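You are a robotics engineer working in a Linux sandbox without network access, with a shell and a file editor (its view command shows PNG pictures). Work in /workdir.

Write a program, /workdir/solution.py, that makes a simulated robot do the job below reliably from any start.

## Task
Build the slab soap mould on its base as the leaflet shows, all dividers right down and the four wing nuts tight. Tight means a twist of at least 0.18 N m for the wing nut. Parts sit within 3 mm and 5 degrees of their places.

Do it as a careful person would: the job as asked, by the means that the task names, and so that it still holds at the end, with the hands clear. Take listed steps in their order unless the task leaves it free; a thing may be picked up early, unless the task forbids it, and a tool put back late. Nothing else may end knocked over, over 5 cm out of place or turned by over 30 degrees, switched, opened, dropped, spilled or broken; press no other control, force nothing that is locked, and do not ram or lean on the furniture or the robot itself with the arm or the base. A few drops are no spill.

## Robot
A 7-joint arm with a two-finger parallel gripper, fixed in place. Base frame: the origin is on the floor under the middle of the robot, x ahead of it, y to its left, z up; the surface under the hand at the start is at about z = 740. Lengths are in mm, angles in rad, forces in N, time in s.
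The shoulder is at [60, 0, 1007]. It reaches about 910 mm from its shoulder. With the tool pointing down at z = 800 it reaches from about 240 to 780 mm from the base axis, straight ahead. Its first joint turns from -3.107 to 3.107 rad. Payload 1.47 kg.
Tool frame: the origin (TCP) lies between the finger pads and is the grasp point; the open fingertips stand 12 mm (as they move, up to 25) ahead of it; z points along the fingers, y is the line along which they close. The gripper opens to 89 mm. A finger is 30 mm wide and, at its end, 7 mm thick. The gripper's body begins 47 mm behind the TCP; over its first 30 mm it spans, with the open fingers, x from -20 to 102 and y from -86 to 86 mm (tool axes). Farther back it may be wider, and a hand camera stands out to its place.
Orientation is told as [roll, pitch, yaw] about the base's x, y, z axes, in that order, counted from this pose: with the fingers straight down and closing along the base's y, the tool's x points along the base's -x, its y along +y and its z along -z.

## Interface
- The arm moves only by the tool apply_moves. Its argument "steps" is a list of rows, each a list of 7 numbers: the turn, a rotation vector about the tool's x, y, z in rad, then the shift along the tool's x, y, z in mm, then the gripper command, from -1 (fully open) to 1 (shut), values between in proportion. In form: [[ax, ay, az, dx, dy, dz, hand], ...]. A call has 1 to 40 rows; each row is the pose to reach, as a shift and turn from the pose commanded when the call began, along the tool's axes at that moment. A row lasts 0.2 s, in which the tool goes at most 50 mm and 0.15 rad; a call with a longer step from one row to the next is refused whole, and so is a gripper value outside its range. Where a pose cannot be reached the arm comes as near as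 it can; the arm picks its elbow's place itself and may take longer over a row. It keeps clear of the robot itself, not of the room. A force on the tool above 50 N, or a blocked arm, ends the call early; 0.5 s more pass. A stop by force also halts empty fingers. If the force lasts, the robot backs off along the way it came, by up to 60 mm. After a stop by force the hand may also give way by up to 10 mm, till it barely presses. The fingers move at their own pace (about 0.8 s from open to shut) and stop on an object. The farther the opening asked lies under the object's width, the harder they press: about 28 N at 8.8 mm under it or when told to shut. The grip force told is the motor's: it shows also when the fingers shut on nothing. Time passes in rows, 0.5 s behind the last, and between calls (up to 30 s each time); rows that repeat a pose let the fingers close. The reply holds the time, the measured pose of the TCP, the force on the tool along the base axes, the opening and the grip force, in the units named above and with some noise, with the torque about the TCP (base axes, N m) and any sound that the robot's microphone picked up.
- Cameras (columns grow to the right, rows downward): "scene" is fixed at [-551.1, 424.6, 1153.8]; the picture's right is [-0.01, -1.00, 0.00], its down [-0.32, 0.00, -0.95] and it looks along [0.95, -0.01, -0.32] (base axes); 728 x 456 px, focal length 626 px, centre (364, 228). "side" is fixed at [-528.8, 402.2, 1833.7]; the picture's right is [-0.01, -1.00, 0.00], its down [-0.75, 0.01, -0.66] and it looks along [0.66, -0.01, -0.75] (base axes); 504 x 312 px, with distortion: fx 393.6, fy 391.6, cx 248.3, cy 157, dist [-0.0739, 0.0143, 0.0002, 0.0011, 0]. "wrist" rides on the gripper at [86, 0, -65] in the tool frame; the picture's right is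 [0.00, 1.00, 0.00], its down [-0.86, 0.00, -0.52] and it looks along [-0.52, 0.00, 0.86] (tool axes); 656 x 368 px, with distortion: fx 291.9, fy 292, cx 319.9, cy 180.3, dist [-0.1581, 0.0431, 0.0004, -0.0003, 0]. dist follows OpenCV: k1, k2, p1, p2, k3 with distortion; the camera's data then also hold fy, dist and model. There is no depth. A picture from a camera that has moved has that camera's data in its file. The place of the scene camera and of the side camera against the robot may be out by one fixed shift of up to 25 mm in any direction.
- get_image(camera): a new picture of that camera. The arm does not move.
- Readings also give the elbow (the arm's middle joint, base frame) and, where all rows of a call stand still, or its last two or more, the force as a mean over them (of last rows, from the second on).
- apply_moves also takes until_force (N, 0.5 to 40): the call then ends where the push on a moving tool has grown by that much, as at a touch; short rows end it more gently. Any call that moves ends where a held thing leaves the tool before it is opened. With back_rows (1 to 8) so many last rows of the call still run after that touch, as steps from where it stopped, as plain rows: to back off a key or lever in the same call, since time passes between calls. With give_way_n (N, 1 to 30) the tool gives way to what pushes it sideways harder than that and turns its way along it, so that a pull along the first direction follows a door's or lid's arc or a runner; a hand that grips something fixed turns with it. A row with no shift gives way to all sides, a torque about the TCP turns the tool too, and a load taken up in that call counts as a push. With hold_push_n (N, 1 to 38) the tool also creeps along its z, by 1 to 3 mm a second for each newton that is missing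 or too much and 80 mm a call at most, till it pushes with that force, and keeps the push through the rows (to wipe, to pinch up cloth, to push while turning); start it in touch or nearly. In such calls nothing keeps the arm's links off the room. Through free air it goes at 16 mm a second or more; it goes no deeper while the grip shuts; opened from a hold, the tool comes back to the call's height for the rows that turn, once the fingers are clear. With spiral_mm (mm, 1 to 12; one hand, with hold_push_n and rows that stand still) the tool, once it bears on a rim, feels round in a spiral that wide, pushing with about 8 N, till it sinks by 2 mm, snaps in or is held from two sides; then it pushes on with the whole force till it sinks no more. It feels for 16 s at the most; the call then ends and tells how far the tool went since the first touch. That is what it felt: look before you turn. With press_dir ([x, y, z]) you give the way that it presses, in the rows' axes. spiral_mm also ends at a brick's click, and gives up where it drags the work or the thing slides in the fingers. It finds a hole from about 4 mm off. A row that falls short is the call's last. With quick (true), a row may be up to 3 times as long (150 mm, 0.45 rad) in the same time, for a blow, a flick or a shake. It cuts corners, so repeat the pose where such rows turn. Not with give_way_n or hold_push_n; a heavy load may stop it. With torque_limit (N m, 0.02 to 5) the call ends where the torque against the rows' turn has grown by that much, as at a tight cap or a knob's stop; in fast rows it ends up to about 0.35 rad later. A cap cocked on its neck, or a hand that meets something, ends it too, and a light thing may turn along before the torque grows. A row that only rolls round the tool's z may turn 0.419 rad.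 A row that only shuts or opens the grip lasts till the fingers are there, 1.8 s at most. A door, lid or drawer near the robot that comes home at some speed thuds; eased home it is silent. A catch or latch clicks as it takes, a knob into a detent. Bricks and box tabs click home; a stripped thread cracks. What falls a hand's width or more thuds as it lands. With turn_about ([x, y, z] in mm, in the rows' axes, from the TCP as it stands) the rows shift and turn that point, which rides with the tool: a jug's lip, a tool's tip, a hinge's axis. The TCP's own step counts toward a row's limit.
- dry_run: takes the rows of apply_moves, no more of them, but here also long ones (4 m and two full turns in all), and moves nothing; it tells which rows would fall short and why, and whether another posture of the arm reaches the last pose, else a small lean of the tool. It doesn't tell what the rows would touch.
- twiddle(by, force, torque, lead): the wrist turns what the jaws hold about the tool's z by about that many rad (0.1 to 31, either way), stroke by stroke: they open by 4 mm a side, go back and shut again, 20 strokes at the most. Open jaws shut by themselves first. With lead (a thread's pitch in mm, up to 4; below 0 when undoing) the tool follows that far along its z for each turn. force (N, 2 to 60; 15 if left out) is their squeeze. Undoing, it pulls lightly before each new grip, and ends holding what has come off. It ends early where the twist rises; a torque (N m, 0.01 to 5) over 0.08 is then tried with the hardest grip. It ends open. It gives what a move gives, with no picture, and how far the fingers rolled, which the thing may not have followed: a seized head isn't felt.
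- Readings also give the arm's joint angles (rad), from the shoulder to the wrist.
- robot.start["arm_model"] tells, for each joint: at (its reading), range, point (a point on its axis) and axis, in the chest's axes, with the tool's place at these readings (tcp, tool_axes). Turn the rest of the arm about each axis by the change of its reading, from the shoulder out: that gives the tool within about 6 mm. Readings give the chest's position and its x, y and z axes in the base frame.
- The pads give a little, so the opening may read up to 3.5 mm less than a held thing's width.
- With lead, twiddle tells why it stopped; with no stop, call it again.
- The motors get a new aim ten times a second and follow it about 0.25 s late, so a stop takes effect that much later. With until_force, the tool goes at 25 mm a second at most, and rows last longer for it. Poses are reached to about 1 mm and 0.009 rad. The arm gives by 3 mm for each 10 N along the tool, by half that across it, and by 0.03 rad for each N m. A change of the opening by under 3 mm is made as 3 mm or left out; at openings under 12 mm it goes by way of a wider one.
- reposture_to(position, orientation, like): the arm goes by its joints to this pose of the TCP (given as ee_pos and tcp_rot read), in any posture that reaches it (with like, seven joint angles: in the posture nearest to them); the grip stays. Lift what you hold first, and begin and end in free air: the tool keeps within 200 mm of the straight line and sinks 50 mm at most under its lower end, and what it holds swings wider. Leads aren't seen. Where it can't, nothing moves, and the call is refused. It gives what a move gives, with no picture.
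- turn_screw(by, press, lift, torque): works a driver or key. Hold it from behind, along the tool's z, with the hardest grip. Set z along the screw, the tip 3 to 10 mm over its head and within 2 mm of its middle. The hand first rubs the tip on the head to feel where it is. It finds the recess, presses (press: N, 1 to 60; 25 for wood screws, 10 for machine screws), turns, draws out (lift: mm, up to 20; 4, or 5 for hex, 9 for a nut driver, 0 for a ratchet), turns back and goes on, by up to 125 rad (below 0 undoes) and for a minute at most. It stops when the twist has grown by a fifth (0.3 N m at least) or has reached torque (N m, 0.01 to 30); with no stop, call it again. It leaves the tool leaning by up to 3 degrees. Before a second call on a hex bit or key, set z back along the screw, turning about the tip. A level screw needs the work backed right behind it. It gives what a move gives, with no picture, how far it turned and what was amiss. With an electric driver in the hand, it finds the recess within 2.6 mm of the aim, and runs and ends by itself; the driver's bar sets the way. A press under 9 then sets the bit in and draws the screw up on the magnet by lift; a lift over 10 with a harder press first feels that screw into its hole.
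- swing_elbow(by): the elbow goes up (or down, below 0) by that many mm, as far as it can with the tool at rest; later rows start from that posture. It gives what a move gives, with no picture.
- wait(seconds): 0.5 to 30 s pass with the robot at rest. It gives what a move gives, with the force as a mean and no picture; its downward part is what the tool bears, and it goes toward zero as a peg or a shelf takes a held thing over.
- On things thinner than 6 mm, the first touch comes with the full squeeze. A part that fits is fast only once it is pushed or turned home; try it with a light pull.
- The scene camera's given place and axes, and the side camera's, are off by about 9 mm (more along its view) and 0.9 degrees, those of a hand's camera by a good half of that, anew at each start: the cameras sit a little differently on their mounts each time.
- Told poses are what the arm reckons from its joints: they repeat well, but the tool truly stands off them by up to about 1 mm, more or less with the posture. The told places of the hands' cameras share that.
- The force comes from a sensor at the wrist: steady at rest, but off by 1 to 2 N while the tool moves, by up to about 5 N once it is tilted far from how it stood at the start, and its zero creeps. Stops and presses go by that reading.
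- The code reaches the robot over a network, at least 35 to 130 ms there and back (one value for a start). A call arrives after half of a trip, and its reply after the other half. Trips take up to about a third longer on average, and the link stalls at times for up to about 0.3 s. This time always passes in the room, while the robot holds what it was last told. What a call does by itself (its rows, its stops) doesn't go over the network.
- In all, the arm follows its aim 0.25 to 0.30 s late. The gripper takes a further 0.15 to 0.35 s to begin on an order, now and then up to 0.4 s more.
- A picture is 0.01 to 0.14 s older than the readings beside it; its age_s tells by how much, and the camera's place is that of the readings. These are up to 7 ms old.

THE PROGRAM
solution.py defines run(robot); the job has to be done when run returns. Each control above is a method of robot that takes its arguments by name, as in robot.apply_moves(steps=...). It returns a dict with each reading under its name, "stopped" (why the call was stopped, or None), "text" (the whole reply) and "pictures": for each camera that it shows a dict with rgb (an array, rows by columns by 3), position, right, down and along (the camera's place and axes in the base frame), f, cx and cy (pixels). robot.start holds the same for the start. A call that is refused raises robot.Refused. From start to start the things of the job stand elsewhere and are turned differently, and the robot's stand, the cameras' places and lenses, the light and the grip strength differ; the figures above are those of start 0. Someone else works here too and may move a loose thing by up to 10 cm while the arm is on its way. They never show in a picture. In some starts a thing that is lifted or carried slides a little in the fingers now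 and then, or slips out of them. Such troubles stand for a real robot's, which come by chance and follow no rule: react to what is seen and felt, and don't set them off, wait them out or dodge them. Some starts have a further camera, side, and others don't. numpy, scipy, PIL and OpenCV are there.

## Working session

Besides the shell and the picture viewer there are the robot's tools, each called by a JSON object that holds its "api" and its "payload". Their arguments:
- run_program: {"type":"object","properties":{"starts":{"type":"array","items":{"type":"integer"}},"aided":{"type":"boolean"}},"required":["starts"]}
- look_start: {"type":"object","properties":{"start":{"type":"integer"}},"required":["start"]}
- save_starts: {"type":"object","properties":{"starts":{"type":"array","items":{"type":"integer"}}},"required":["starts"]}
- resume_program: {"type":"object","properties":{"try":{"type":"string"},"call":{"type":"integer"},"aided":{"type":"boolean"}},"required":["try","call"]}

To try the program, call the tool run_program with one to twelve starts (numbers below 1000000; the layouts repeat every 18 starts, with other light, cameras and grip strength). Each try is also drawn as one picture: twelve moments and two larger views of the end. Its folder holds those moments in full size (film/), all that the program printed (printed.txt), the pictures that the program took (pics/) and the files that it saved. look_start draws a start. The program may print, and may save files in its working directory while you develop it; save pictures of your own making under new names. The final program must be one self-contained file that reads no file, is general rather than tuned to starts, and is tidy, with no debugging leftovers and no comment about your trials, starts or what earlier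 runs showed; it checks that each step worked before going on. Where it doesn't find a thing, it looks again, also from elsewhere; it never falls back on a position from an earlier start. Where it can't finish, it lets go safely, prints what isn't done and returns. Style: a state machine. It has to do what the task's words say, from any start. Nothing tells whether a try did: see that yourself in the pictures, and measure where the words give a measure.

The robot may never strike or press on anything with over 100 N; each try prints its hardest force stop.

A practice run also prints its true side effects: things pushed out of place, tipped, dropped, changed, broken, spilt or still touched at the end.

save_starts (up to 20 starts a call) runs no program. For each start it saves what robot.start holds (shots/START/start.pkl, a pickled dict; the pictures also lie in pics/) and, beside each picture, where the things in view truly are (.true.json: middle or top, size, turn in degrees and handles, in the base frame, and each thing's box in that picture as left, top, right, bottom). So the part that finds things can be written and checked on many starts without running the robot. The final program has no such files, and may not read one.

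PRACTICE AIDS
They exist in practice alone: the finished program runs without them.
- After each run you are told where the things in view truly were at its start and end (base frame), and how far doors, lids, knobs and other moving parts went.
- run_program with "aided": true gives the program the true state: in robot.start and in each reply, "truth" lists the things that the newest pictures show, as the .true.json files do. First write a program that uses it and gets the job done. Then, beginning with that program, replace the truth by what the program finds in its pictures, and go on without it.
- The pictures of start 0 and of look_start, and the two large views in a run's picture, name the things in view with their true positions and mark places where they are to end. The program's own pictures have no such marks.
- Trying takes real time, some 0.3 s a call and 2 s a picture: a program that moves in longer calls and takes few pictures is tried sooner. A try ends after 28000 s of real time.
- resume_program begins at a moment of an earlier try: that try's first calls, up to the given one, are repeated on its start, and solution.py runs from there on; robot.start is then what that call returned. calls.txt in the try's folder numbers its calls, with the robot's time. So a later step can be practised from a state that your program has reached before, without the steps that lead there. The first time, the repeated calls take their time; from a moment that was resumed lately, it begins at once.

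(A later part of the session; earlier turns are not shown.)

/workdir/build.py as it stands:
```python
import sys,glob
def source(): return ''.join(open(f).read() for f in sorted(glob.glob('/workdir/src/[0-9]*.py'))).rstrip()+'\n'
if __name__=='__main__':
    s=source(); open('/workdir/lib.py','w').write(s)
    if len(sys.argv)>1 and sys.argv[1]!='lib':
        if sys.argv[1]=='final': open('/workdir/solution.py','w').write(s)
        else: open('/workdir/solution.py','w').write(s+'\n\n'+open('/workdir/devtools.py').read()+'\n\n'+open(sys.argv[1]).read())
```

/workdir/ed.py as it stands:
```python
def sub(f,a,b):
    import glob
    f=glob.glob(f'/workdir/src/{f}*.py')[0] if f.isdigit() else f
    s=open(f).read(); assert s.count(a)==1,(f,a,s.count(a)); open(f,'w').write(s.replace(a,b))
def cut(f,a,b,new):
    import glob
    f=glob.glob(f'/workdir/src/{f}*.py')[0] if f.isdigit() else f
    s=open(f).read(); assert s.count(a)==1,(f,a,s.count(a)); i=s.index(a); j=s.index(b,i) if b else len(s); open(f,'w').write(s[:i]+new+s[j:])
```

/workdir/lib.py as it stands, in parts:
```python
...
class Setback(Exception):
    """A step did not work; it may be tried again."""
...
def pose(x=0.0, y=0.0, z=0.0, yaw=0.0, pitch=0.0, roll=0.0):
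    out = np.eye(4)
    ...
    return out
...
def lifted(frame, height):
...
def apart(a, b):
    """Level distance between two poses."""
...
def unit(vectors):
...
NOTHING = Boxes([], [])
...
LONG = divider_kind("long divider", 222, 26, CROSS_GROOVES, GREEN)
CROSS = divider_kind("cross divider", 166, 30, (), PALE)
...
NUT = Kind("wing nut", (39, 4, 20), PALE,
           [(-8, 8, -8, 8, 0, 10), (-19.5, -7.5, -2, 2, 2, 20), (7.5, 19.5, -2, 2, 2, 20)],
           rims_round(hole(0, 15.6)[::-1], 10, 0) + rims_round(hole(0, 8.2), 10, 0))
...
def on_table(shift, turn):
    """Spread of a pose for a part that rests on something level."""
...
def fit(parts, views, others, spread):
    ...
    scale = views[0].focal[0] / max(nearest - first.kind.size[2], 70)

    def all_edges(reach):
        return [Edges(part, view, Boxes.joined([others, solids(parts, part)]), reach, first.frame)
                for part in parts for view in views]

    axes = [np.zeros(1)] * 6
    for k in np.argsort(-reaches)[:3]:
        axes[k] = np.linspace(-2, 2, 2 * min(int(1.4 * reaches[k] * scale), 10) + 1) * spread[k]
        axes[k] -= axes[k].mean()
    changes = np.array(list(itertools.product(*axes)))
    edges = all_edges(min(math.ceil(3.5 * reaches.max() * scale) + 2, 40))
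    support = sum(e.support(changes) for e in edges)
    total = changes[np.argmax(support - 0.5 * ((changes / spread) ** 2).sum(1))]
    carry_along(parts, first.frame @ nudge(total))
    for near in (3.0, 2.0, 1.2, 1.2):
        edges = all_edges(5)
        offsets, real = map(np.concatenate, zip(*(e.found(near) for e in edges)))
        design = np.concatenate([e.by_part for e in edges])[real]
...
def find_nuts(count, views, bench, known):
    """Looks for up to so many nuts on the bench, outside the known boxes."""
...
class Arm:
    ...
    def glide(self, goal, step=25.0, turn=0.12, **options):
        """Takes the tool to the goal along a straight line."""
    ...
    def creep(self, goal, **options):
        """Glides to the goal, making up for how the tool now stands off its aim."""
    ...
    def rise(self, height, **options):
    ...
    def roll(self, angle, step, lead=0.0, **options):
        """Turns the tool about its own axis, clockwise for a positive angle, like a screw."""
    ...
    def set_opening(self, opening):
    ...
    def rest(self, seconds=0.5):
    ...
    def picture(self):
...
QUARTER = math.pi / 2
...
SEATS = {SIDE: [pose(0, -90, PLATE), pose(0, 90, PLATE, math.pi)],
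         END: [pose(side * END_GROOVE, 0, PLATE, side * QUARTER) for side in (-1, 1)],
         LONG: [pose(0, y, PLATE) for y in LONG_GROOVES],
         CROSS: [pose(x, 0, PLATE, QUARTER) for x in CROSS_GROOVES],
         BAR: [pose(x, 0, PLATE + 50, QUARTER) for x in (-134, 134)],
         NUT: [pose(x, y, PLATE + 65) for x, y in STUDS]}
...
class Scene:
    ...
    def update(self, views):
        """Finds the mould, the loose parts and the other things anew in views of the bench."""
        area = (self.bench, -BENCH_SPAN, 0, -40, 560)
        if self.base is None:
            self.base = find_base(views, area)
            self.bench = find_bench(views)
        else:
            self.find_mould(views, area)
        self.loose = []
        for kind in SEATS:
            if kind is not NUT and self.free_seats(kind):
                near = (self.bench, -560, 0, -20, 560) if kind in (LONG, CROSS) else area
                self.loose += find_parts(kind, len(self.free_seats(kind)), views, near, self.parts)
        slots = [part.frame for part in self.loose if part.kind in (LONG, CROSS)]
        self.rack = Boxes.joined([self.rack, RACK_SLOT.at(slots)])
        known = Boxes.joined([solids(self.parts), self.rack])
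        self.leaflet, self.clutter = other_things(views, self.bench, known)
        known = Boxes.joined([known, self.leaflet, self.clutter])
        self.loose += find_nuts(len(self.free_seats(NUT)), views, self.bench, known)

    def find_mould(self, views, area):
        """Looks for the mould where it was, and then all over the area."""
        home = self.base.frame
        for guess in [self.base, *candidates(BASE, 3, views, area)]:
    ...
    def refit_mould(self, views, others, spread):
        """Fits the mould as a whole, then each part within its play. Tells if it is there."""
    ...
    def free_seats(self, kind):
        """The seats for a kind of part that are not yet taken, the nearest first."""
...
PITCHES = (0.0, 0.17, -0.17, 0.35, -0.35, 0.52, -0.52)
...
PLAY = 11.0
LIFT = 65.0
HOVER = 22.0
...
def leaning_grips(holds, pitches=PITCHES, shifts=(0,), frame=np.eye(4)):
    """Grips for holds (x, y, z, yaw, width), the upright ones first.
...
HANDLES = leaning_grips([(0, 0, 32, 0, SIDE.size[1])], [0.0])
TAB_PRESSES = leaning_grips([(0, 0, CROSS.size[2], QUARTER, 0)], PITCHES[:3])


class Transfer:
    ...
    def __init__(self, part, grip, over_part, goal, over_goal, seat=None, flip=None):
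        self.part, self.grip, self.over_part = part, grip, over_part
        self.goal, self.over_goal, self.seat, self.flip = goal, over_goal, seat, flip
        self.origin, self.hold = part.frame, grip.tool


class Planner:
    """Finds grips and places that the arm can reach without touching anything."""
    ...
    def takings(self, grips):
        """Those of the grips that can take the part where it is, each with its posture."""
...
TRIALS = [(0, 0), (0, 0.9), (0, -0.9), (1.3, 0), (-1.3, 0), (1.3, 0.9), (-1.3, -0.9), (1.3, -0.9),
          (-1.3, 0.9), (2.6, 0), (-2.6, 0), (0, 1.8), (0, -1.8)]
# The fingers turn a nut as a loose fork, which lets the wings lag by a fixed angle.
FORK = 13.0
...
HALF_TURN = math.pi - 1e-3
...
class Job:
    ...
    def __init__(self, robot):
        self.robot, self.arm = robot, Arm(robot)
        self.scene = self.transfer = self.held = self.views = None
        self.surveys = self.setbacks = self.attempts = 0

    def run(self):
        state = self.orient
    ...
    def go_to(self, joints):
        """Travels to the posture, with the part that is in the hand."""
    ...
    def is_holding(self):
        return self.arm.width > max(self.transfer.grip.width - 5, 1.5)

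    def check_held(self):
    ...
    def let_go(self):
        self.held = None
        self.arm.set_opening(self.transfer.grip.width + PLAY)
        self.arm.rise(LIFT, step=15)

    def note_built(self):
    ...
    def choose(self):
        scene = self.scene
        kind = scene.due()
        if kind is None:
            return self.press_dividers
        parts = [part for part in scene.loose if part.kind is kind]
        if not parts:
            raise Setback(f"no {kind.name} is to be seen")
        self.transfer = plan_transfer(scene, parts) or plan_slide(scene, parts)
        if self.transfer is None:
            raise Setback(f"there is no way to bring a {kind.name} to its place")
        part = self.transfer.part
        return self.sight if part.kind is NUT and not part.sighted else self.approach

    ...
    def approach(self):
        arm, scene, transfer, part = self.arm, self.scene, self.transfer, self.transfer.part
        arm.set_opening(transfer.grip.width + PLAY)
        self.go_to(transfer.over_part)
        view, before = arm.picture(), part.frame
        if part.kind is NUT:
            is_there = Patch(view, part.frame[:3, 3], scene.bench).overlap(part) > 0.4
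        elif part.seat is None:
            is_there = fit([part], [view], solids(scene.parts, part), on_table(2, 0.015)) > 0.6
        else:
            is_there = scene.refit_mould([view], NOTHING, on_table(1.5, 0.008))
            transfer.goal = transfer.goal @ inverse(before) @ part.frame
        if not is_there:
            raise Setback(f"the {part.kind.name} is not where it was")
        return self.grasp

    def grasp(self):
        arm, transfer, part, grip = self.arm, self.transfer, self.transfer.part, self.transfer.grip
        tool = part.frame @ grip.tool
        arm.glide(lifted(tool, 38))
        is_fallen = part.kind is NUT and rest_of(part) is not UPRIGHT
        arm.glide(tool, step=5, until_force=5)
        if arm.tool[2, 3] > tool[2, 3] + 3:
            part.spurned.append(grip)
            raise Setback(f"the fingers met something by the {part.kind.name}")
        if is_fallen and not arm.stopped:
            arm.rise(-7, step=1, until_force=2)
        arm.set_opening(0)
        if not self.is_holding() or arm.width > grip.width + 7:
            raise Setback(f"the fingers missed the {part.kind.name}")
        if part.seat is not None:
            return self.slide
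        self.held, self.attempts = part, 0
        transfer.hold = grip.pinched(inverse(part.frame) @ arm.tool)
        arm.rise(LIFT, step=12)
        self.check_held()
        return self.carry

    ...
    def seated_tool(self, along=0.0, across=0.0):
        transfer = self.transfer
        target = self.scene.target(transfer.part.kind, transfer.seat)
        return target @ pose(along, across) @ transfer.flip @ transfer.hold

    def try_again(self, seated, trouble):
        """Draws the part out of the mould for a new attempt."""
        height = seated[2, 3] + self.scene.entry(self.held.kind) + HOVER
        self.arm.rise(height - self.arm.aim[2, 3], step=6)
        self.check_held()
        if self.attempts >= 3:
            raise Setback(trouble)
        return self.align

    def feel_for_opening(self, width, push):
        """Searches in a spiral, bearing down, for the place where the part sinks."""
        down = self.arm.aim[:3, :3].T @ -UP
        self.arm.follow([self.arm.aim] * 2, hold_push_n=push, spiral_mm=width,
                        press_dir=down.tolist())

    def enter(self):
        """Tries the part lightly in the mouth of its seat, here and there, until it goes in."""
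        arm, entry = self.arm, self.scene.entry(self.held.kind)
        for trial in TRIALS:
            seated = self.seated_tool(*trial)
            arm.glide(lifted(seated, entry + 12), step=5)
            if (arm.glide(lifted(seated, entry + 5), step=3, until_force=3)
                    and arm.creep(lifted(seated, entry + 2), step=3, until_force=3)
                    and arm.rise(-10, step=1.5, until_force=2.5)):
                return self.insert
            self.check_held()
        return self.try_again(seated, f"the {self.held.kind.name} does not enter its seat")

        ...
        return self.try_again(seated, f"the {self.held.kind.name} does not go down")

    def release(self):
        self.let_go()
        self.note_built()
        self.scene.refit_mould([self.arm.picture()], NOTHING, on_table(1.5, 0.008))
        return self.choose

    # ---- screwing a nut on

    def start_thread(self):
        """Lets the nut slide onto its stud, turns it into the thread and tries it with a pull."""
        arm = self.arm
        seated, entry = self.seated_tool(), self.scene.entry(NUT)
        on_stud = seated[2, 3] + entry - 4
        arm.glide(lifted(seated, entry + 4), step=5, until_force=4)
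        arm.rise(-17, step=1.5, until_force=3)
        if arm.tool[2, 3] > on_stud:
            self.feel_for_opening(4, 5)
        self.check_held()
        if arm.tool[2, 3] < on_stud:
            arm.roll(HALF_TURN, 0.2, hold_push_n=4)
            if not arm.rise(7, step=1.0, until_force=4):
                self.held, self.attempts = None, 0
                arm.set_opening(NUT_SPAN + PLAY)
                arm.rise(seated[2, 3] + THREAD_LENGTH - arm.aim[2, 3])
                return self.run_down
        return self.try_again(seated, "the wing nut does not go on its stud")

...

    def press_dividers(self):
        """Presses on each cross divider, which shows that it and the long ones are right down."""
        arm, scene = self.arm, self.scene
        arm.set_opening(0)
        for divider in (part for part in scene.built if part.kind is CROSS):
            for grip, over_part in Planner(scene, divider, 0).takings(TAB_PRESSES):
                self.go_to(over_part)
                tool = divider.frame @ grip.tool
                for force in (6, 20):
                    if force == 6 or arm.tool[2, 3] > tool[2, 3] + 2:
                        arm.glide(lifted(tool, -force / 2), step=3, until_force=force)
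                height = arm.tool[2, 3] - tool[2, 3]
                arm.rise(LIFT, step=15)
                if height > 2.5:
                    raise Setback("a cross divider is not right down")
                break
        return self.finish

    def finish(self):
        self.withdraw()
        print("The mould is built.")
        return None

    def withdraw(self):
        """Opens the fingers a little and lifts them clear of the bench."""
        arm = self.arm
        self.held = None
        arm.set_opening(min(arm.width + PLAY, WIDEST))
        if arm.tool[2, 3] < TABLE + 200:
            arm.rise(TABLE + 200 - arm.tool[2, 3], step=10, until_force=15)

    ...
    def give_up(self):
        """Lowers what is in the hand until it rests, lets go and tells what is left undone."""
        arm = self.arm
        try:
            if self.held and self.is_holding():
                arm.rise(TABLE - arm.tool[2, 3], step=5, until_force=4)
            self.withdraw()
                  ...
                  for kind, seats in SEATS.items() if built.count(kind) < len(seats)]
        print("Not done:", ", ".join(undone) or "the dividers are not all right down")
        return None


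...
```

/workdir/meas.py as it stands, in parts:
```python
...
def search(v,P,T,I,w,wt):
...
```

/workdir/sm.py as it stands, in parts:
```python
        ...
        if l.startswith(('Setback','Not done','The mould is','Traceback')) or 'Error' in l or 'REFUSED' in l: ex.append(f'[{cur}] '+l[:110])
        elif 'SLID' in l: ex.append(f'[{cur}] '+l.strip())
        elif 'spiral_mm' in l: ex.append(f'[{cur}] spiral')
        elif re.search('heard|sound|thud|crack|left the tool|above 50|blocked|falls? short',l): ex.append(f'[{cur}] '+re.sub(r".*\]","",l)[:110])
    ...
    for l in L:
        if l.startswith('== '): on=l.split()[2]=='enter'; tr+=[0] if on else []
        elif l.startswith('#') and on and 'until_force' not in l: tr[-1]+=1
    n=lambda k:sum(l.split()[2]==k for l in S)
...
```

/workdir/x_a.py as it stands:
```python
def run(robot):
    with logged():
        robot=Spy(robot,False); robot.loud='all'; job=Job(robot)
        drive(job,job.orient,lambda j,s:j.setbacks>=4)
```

View /workdir/v/m.jpg

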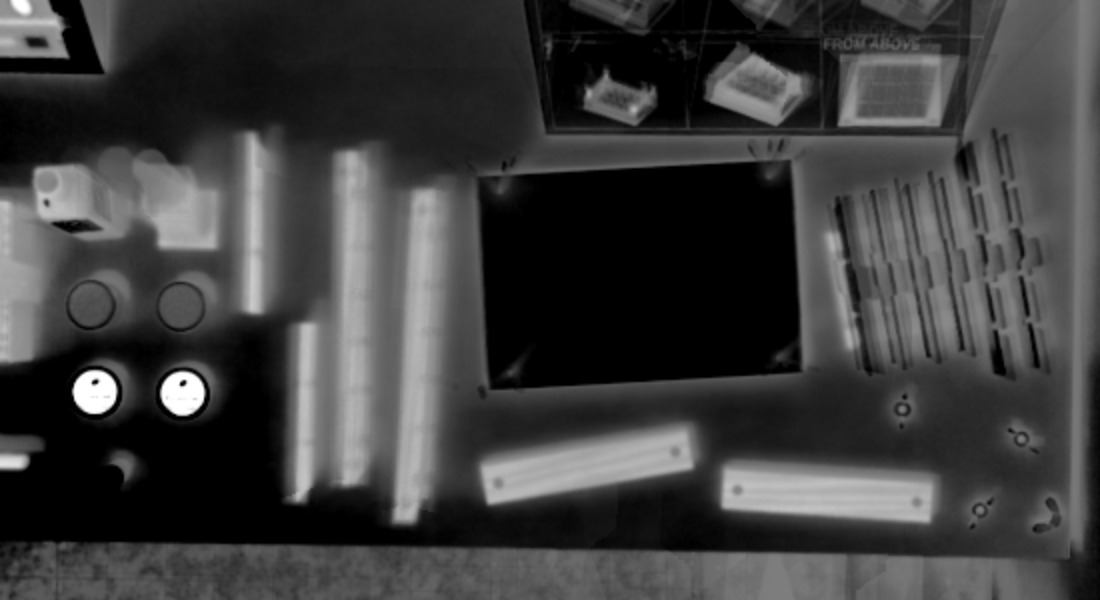

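```bash
cd /workdir; cat > e1.py <<'E'
from ed import *
sub('40','''        axes[k] = np.linspace(-2, 2, 2 * min(int(1.4 * reaches[k] * scale), 10) + 1) * spread[k]
        axes[k] -= axes[k].mean()
''','''        steps = min(math.ceil(2 * reaches[k] * scale), 10)
        axes[k] = np.linspace(-2, 2, 2 * steps + 1) * spread[k]
''')
sub('70','''        self.loose = []
        for kind in SEATS:''','''        before, self.loose = self.loose, []
        for kind in SEATS:''')
sub('70','''        self.loose += find_nuts(len(self.free_seats(NUT)), views, self.bench, known)
''','''        self.loose += find_nuts(len(self.free_seats(NUT)), views, self.bench, known)
        for part, earlier in itertools.product(self.loose, before):
            if apart(part.frame, earlier.frame) < 8:
                part.spurned = earlier.spurned
''')
sub('80','''        return self.arm.width > max(self.transfer.grip.width - 5, 1.5)
''','''        return self.arm.width > max(self.transfer.width - 5, 1.5)
''')
sub('75','self.origin, self.hold = part.frame, grip.tool','self.origin, self.hold, self.width = part.frame, grip.tool, grip.width')
sub('80','on_table(2, 0.015)) > 0.6','on_table(2, 0.015)) > 0.45')
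sub('80','''        if not self.is_holding() or arm.width > grip.width + 7:
            raise Setback(f"the fingers missed the {part.kind.name}")
''','''        if part.kind is NUT and transfer.seat is None:
            transfer.width = min(arm.width, grip.width)
        if not self.is_holding() or arm.width > grip.width + 3:
            part.spurned.append(grip)
            raise Setback(f"the fingers missed the {part.kind.name}")
''')
cut('80','    def enter(self):','    # ---- screwing','''    def ease_down(self, level):
        """Lowers the part lightly, yielding to what pushes it aside. Tells if it got there."""
        arm, unloaded = self.arm, self.arm.force
        for _ in range(5):
            if arm.rise(level - arm.aim[2, 3], step=1.5, until_force=1.8):
                return True
            aside = (arm.force - unloaded)[:2]
            if np.linalg.norm(aside) < 0.4:
                break
            arm.glide(pose(*0.6 * unit(aside), 1.5) @ arm.aim)
        return False

    def enter(self):
        """Tries the part in the mouth of its seat, here and there, until it goes in."""
        arm, entry = self.arm, self.scene.entry(self.held.kind)
        for trial in TRIALS:
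            seated = self.seated_tool(*trial)
            arm.glide(lifted(seated, entry + 18), step=5)
            if (arm.glide(lifted(seated, entry + 12), step=3, until_force=3)
                    and arm.creep(lifted(seated, entry + 9), step=3, until_force=3)
                    and self.ease_down(seated[2, 3] + entry - 8)):
                return self.insert
            self.check_held()
        return self.try_again(seated, f"the {self.held.kind.name} does not enter its seat")

    def push_down(self, level, forces):
        """Pushes the tool down to the level, harder if need be. Tells how high it stays."""
        arm = self.arm
        for force in forces:
            arm.rise(level - force / 2 - arm.aim[2, 3], step=3, until_force=force)
            if arm.tool[2, 3] < level + RIGHT_DOWN:
                break
        return arm.tool[2, 3] - level

    def insert(self):
        """Pushes the part home. If it stops a little early, it may have slid in the fingers."""
        seated, kind = self.seated_tool(), self.held.kind
        height = self.push_down(seated[2, 3], (7, 12))
        self.check_held()
        if height > 12:
            self.draw_out(seated)
            raise Setback(f"the {kind.name} does not go down")
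        self.let_go()
        self.note_built()
        self.scene.refit_mould([self.arm.picture()], NOTHING, on_table(1.5, 0.008))
        return self.press if height > RIGHT_DOWN or kind in (LONG, CROSS) else self.choose

    def press(self):
        """Presses on the part that was built in last, which shows that it is right down."""
        arm, part = self.arm, self.scene.built[-1]
        presses = leaning_grips([(0, 0, part.kind.size[2], QUARTER, 0)], PITCHES[:3])
        for grip, over_part in Planner(self.scene, part, 0).takings(presses):
            tool = part.frame @ grip.tool
            arm.set_opening(0)
            self.go_to(over_part)
            arm.glide(lifted(tool, 20), step=10, until_force=6)
            height = self.push_down(tool[2, 3], (6, 20))
            arm.rise(LIFT, step=15)
            if height > RIGHT_DOWN:
                self.doubts.append(f"a {part.kind.name} is {height:.0f} mm short of its seat")
            break
        return self.choose

''')
cut('80','    def try_again(self','    def feel_for_opening','''    def draw_out(self, seated):
        height = seated[2, 3] + self.scene.entry(self.held.kind) + HOVER
        self.arm.rise(height - self.arm.aim[2, 3], step=6)
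        self.check_held()

    def try_again(self, seated, trouble):
        self.draw_out(seated)
        if self.attempts >= 3:
            raise Setback(trouble)
        return self.align

''')
cut('80','    def press_dividers(self):','    def withdraw(self):','''    def finish(self):
        self.withdraw()
        print("Not done: " + ", ".join(self.doubts) if self.doubts else "The mould is built.")
        return None

''')
sub('80','return self.press_dividers','return self.finish')
sub('80','''        self.surveys = self.setbacks = self.attempts = 0
''','''        self.surveys = self.setbacks = self.attempts = 0
        self.doubts = []
''')
sub('80','''", ".join(undone) or "the dividers are not all right down")''','''", ".join(undone + self.doubts))''')
sub('80','# The fingers turn a nut','RIGHT_DOWN = 2.5\n# The fingers turn a nut')
sub('75','TAB_PRESSES = leaning_grips([(0, 0, CROSS.size[2], QUARTER, 0)], PITCHES[:3])\n','')
sub('80','''        if arm.tool[2, 3] < on_stud:
            arm.roll(HALF_TURN, 0.2, hold_push_n=4)
            if not arm.rise(7, step=1.0, until_force=4):''','''        if arm.tool[2, 3] < on_stud and apart(arm.tool, seated) < 5.5:
            arm.roll(HALF_TURN, 0.2, hold_push_n=4)
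            if not arm.rise(7, step=1.0, until_force=4):''')
E
python3 e1.py; python3 build.py lib; grep -h "went since the first touch" runs/033*/log.txt runs/029*/log.txt | grep "spiral_mm': 4" | sed 's/.*first touch: //' | tr '\n' ' '; grep -h -A6 "grasp wing nut" runs/033*/log.txt runs/029*/log.txt | grep -oE " w=[0-9.]+ 2[0-9]\." | cut -d' ' -f2 | sort | uniq -c | tr '\n' ' '; grep -h -A6 -E "grasp (side|end|long|cross|clamp)" runs/033*/log.txt | grep -oE " w=[0-9.]+ 2[0-9]\." | cut -d' ' -f2 | sort | uniq -c | tr '\n' ' '
```

```text
[-1.0, -0.8, -0.1] stopped in row 2: it sank and bears again, or is held from two sides; the commanded pose is now the measured one [-0.8, -0.4, -7.6] stopped in row 2: it sank and bears again, or is held from two sides; the commanded pose is now the measured one [-0.3, -0.2, -0.1] stopped in row 2: it sank and bears again, or is held from two sides; the commanded pose is now the measured one [-0.9, -2.8, -0.2] [0.2, -0.9, -7.8] stopped in row 2: it sank and bears again, or is held from two sides; the commanded pose is now the measured one [1.3, -1.6, -8.5] stopped in row 2: it sank and bears again, or is held from two sides; the commanded pose is now the measured one [-0.3, -0.7, -7.8] stopped in row 2: it sank and bears again, or is held from two sides; the commanded pose is now the measured one [5.2, -8.1, -7.4] [-0.6, -0.5, -7.9] stopped in row 2: it sank and bears again, or is held from two sides; the commanded pose is now the measured one [0.0, -2.8, -8.5] stopped in row 2: it sank and bears again, or is held from two sides; the commanded pose is now the measured one [1.2, -3.2, -8.6] stopped in row 2: it sank and bears again, or is held from two sides; the commanded pose is now the measured one [1.0, -1.1, -8.4] stopped in row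 2: it sank and bears again, or is held from two sides; the commanded pose is now the measured one [-1.9, -1.0, -0.1] stopped in row 2: it sank and bears again, or is held from two sides; the commanded pose is now the measured one [-0.1, -0.3, 0.0] stopped in row 2: it sank and bears again, or is held from two sides; the commanded pose is now the measured one [0.1, -1.1, -7.9] stopped in row 2: it sank and bears again, or is held from two sides; the commanded pose is now the measured one [-0.2, -1.0, -7.4] stopped in row 2: it sank and bears again, or is held from two sides; the commanded pose is now the measured one [0.0, 0.0, -0.1] stopped in row 2: it sank and bears again, or is held from two sides; the commanded pose is now the measured one [-1.0, -1.4, -3.3] stopped in row 2: it sank and bears again, or is held from two sides; the commanded pose is now the measured one [0.3, -0.9, -7.9] stopped in row 2: it sank and bears again, or is held from two sides; the commanded pose is now the measured one       1 w=17.7       2 w=19.6       3 w=25.1       2 w=25.6      48 w=3.5      33 w=3.6       9 w=3.7       6 w=37.9       2 w=38.5      21 w=38.7      22 w=38.8      23 w=38.9       3 w=9.2       2 w=0.0      14 w=11.9      24 w=12.0      13 w=21.9      20 w=22.0      18 w=22.1      18 w=3.8      18 w=3.9       6 w=39.9      38 w=4.0      19 w=4.1      24 w=40.0 
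```

```bash
cd /workdir; cat > e1.py <<'E'
from ed import *
sub('80','''        return self.arm.width > max(self.transfer.width - 5, 1.5)
''','''        return self.arm.width > 1.5 and "left the tool" not in (self.arm.stopped or "")
''')
sub('75','self.origin, self.hold, self.width = part.frame, grip.tool, grip.width','self.origin, self.hold = part.frame, grip.tool')
sub('80','''        if part.kind is NUT and transfer.seat is None:
            transfer.width = min(arm.width, grip.width)
        if not self.is_holding() or arm.width > grip.width + 3:
''','''        any_hold_does = part.kind is NUT and transfer.seat is None
        if not (self.is_holding() and (any_hold_does or abs(arm.width - grip.width) < 2.5)):
''')
sub('80','''        self.arm.set_opening(self.transfer.grip.width + PLAY)
        self.arm.rise(LIFT, step=15)''','''        self.arm.set_opening(max(self.transfer.grip.width, self.arm.width) + PLAY)
        self.arm.rise(LIFT, step=15)''')
sub('80','''        transfer = self.transfer
        if self.held and self.is_holding():
            transfer.goal''','''        transfer = self.transfer
        self.arm.rest(1.0)
        if self.held and self.is_holding():
            transfer.goal''')
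sub('sm.py','ex[:14]','ex[:int(sys.argv[2]) if len(sys.argv)>2 else 10]')
sub('sm.py',"elif 'SLID' in l:","elif 'SLID' in l and not re.search(r'\\d\\d\\d?\\.\\d* .*-3\\d\\.',l):")
sub('sm.py',"elif 'spiral_mm' in l: ex.append(f'[{cur}] spiral')","elif 'left the tool' in l and l.startswith('#'): pass")
sub('sm.py',"l.split()[2]=='enter'; tr+=[0] if on else []","l.split()[2]=='enter'; tr+=[0] if on else []")
sub('sm.py',"and on and 'until_force' not in l","and on and 'until_force' not in l and ' n=1 ' not in l")
sub('sm.py',"ex.append(f'[{cur}] '+l.strip())","ex.append(f'[{cur}] '+l.strip().split('true-model')[1])")
E
python3 e1.py; python3 build.py x_a.py
```

```text
(no output)
```

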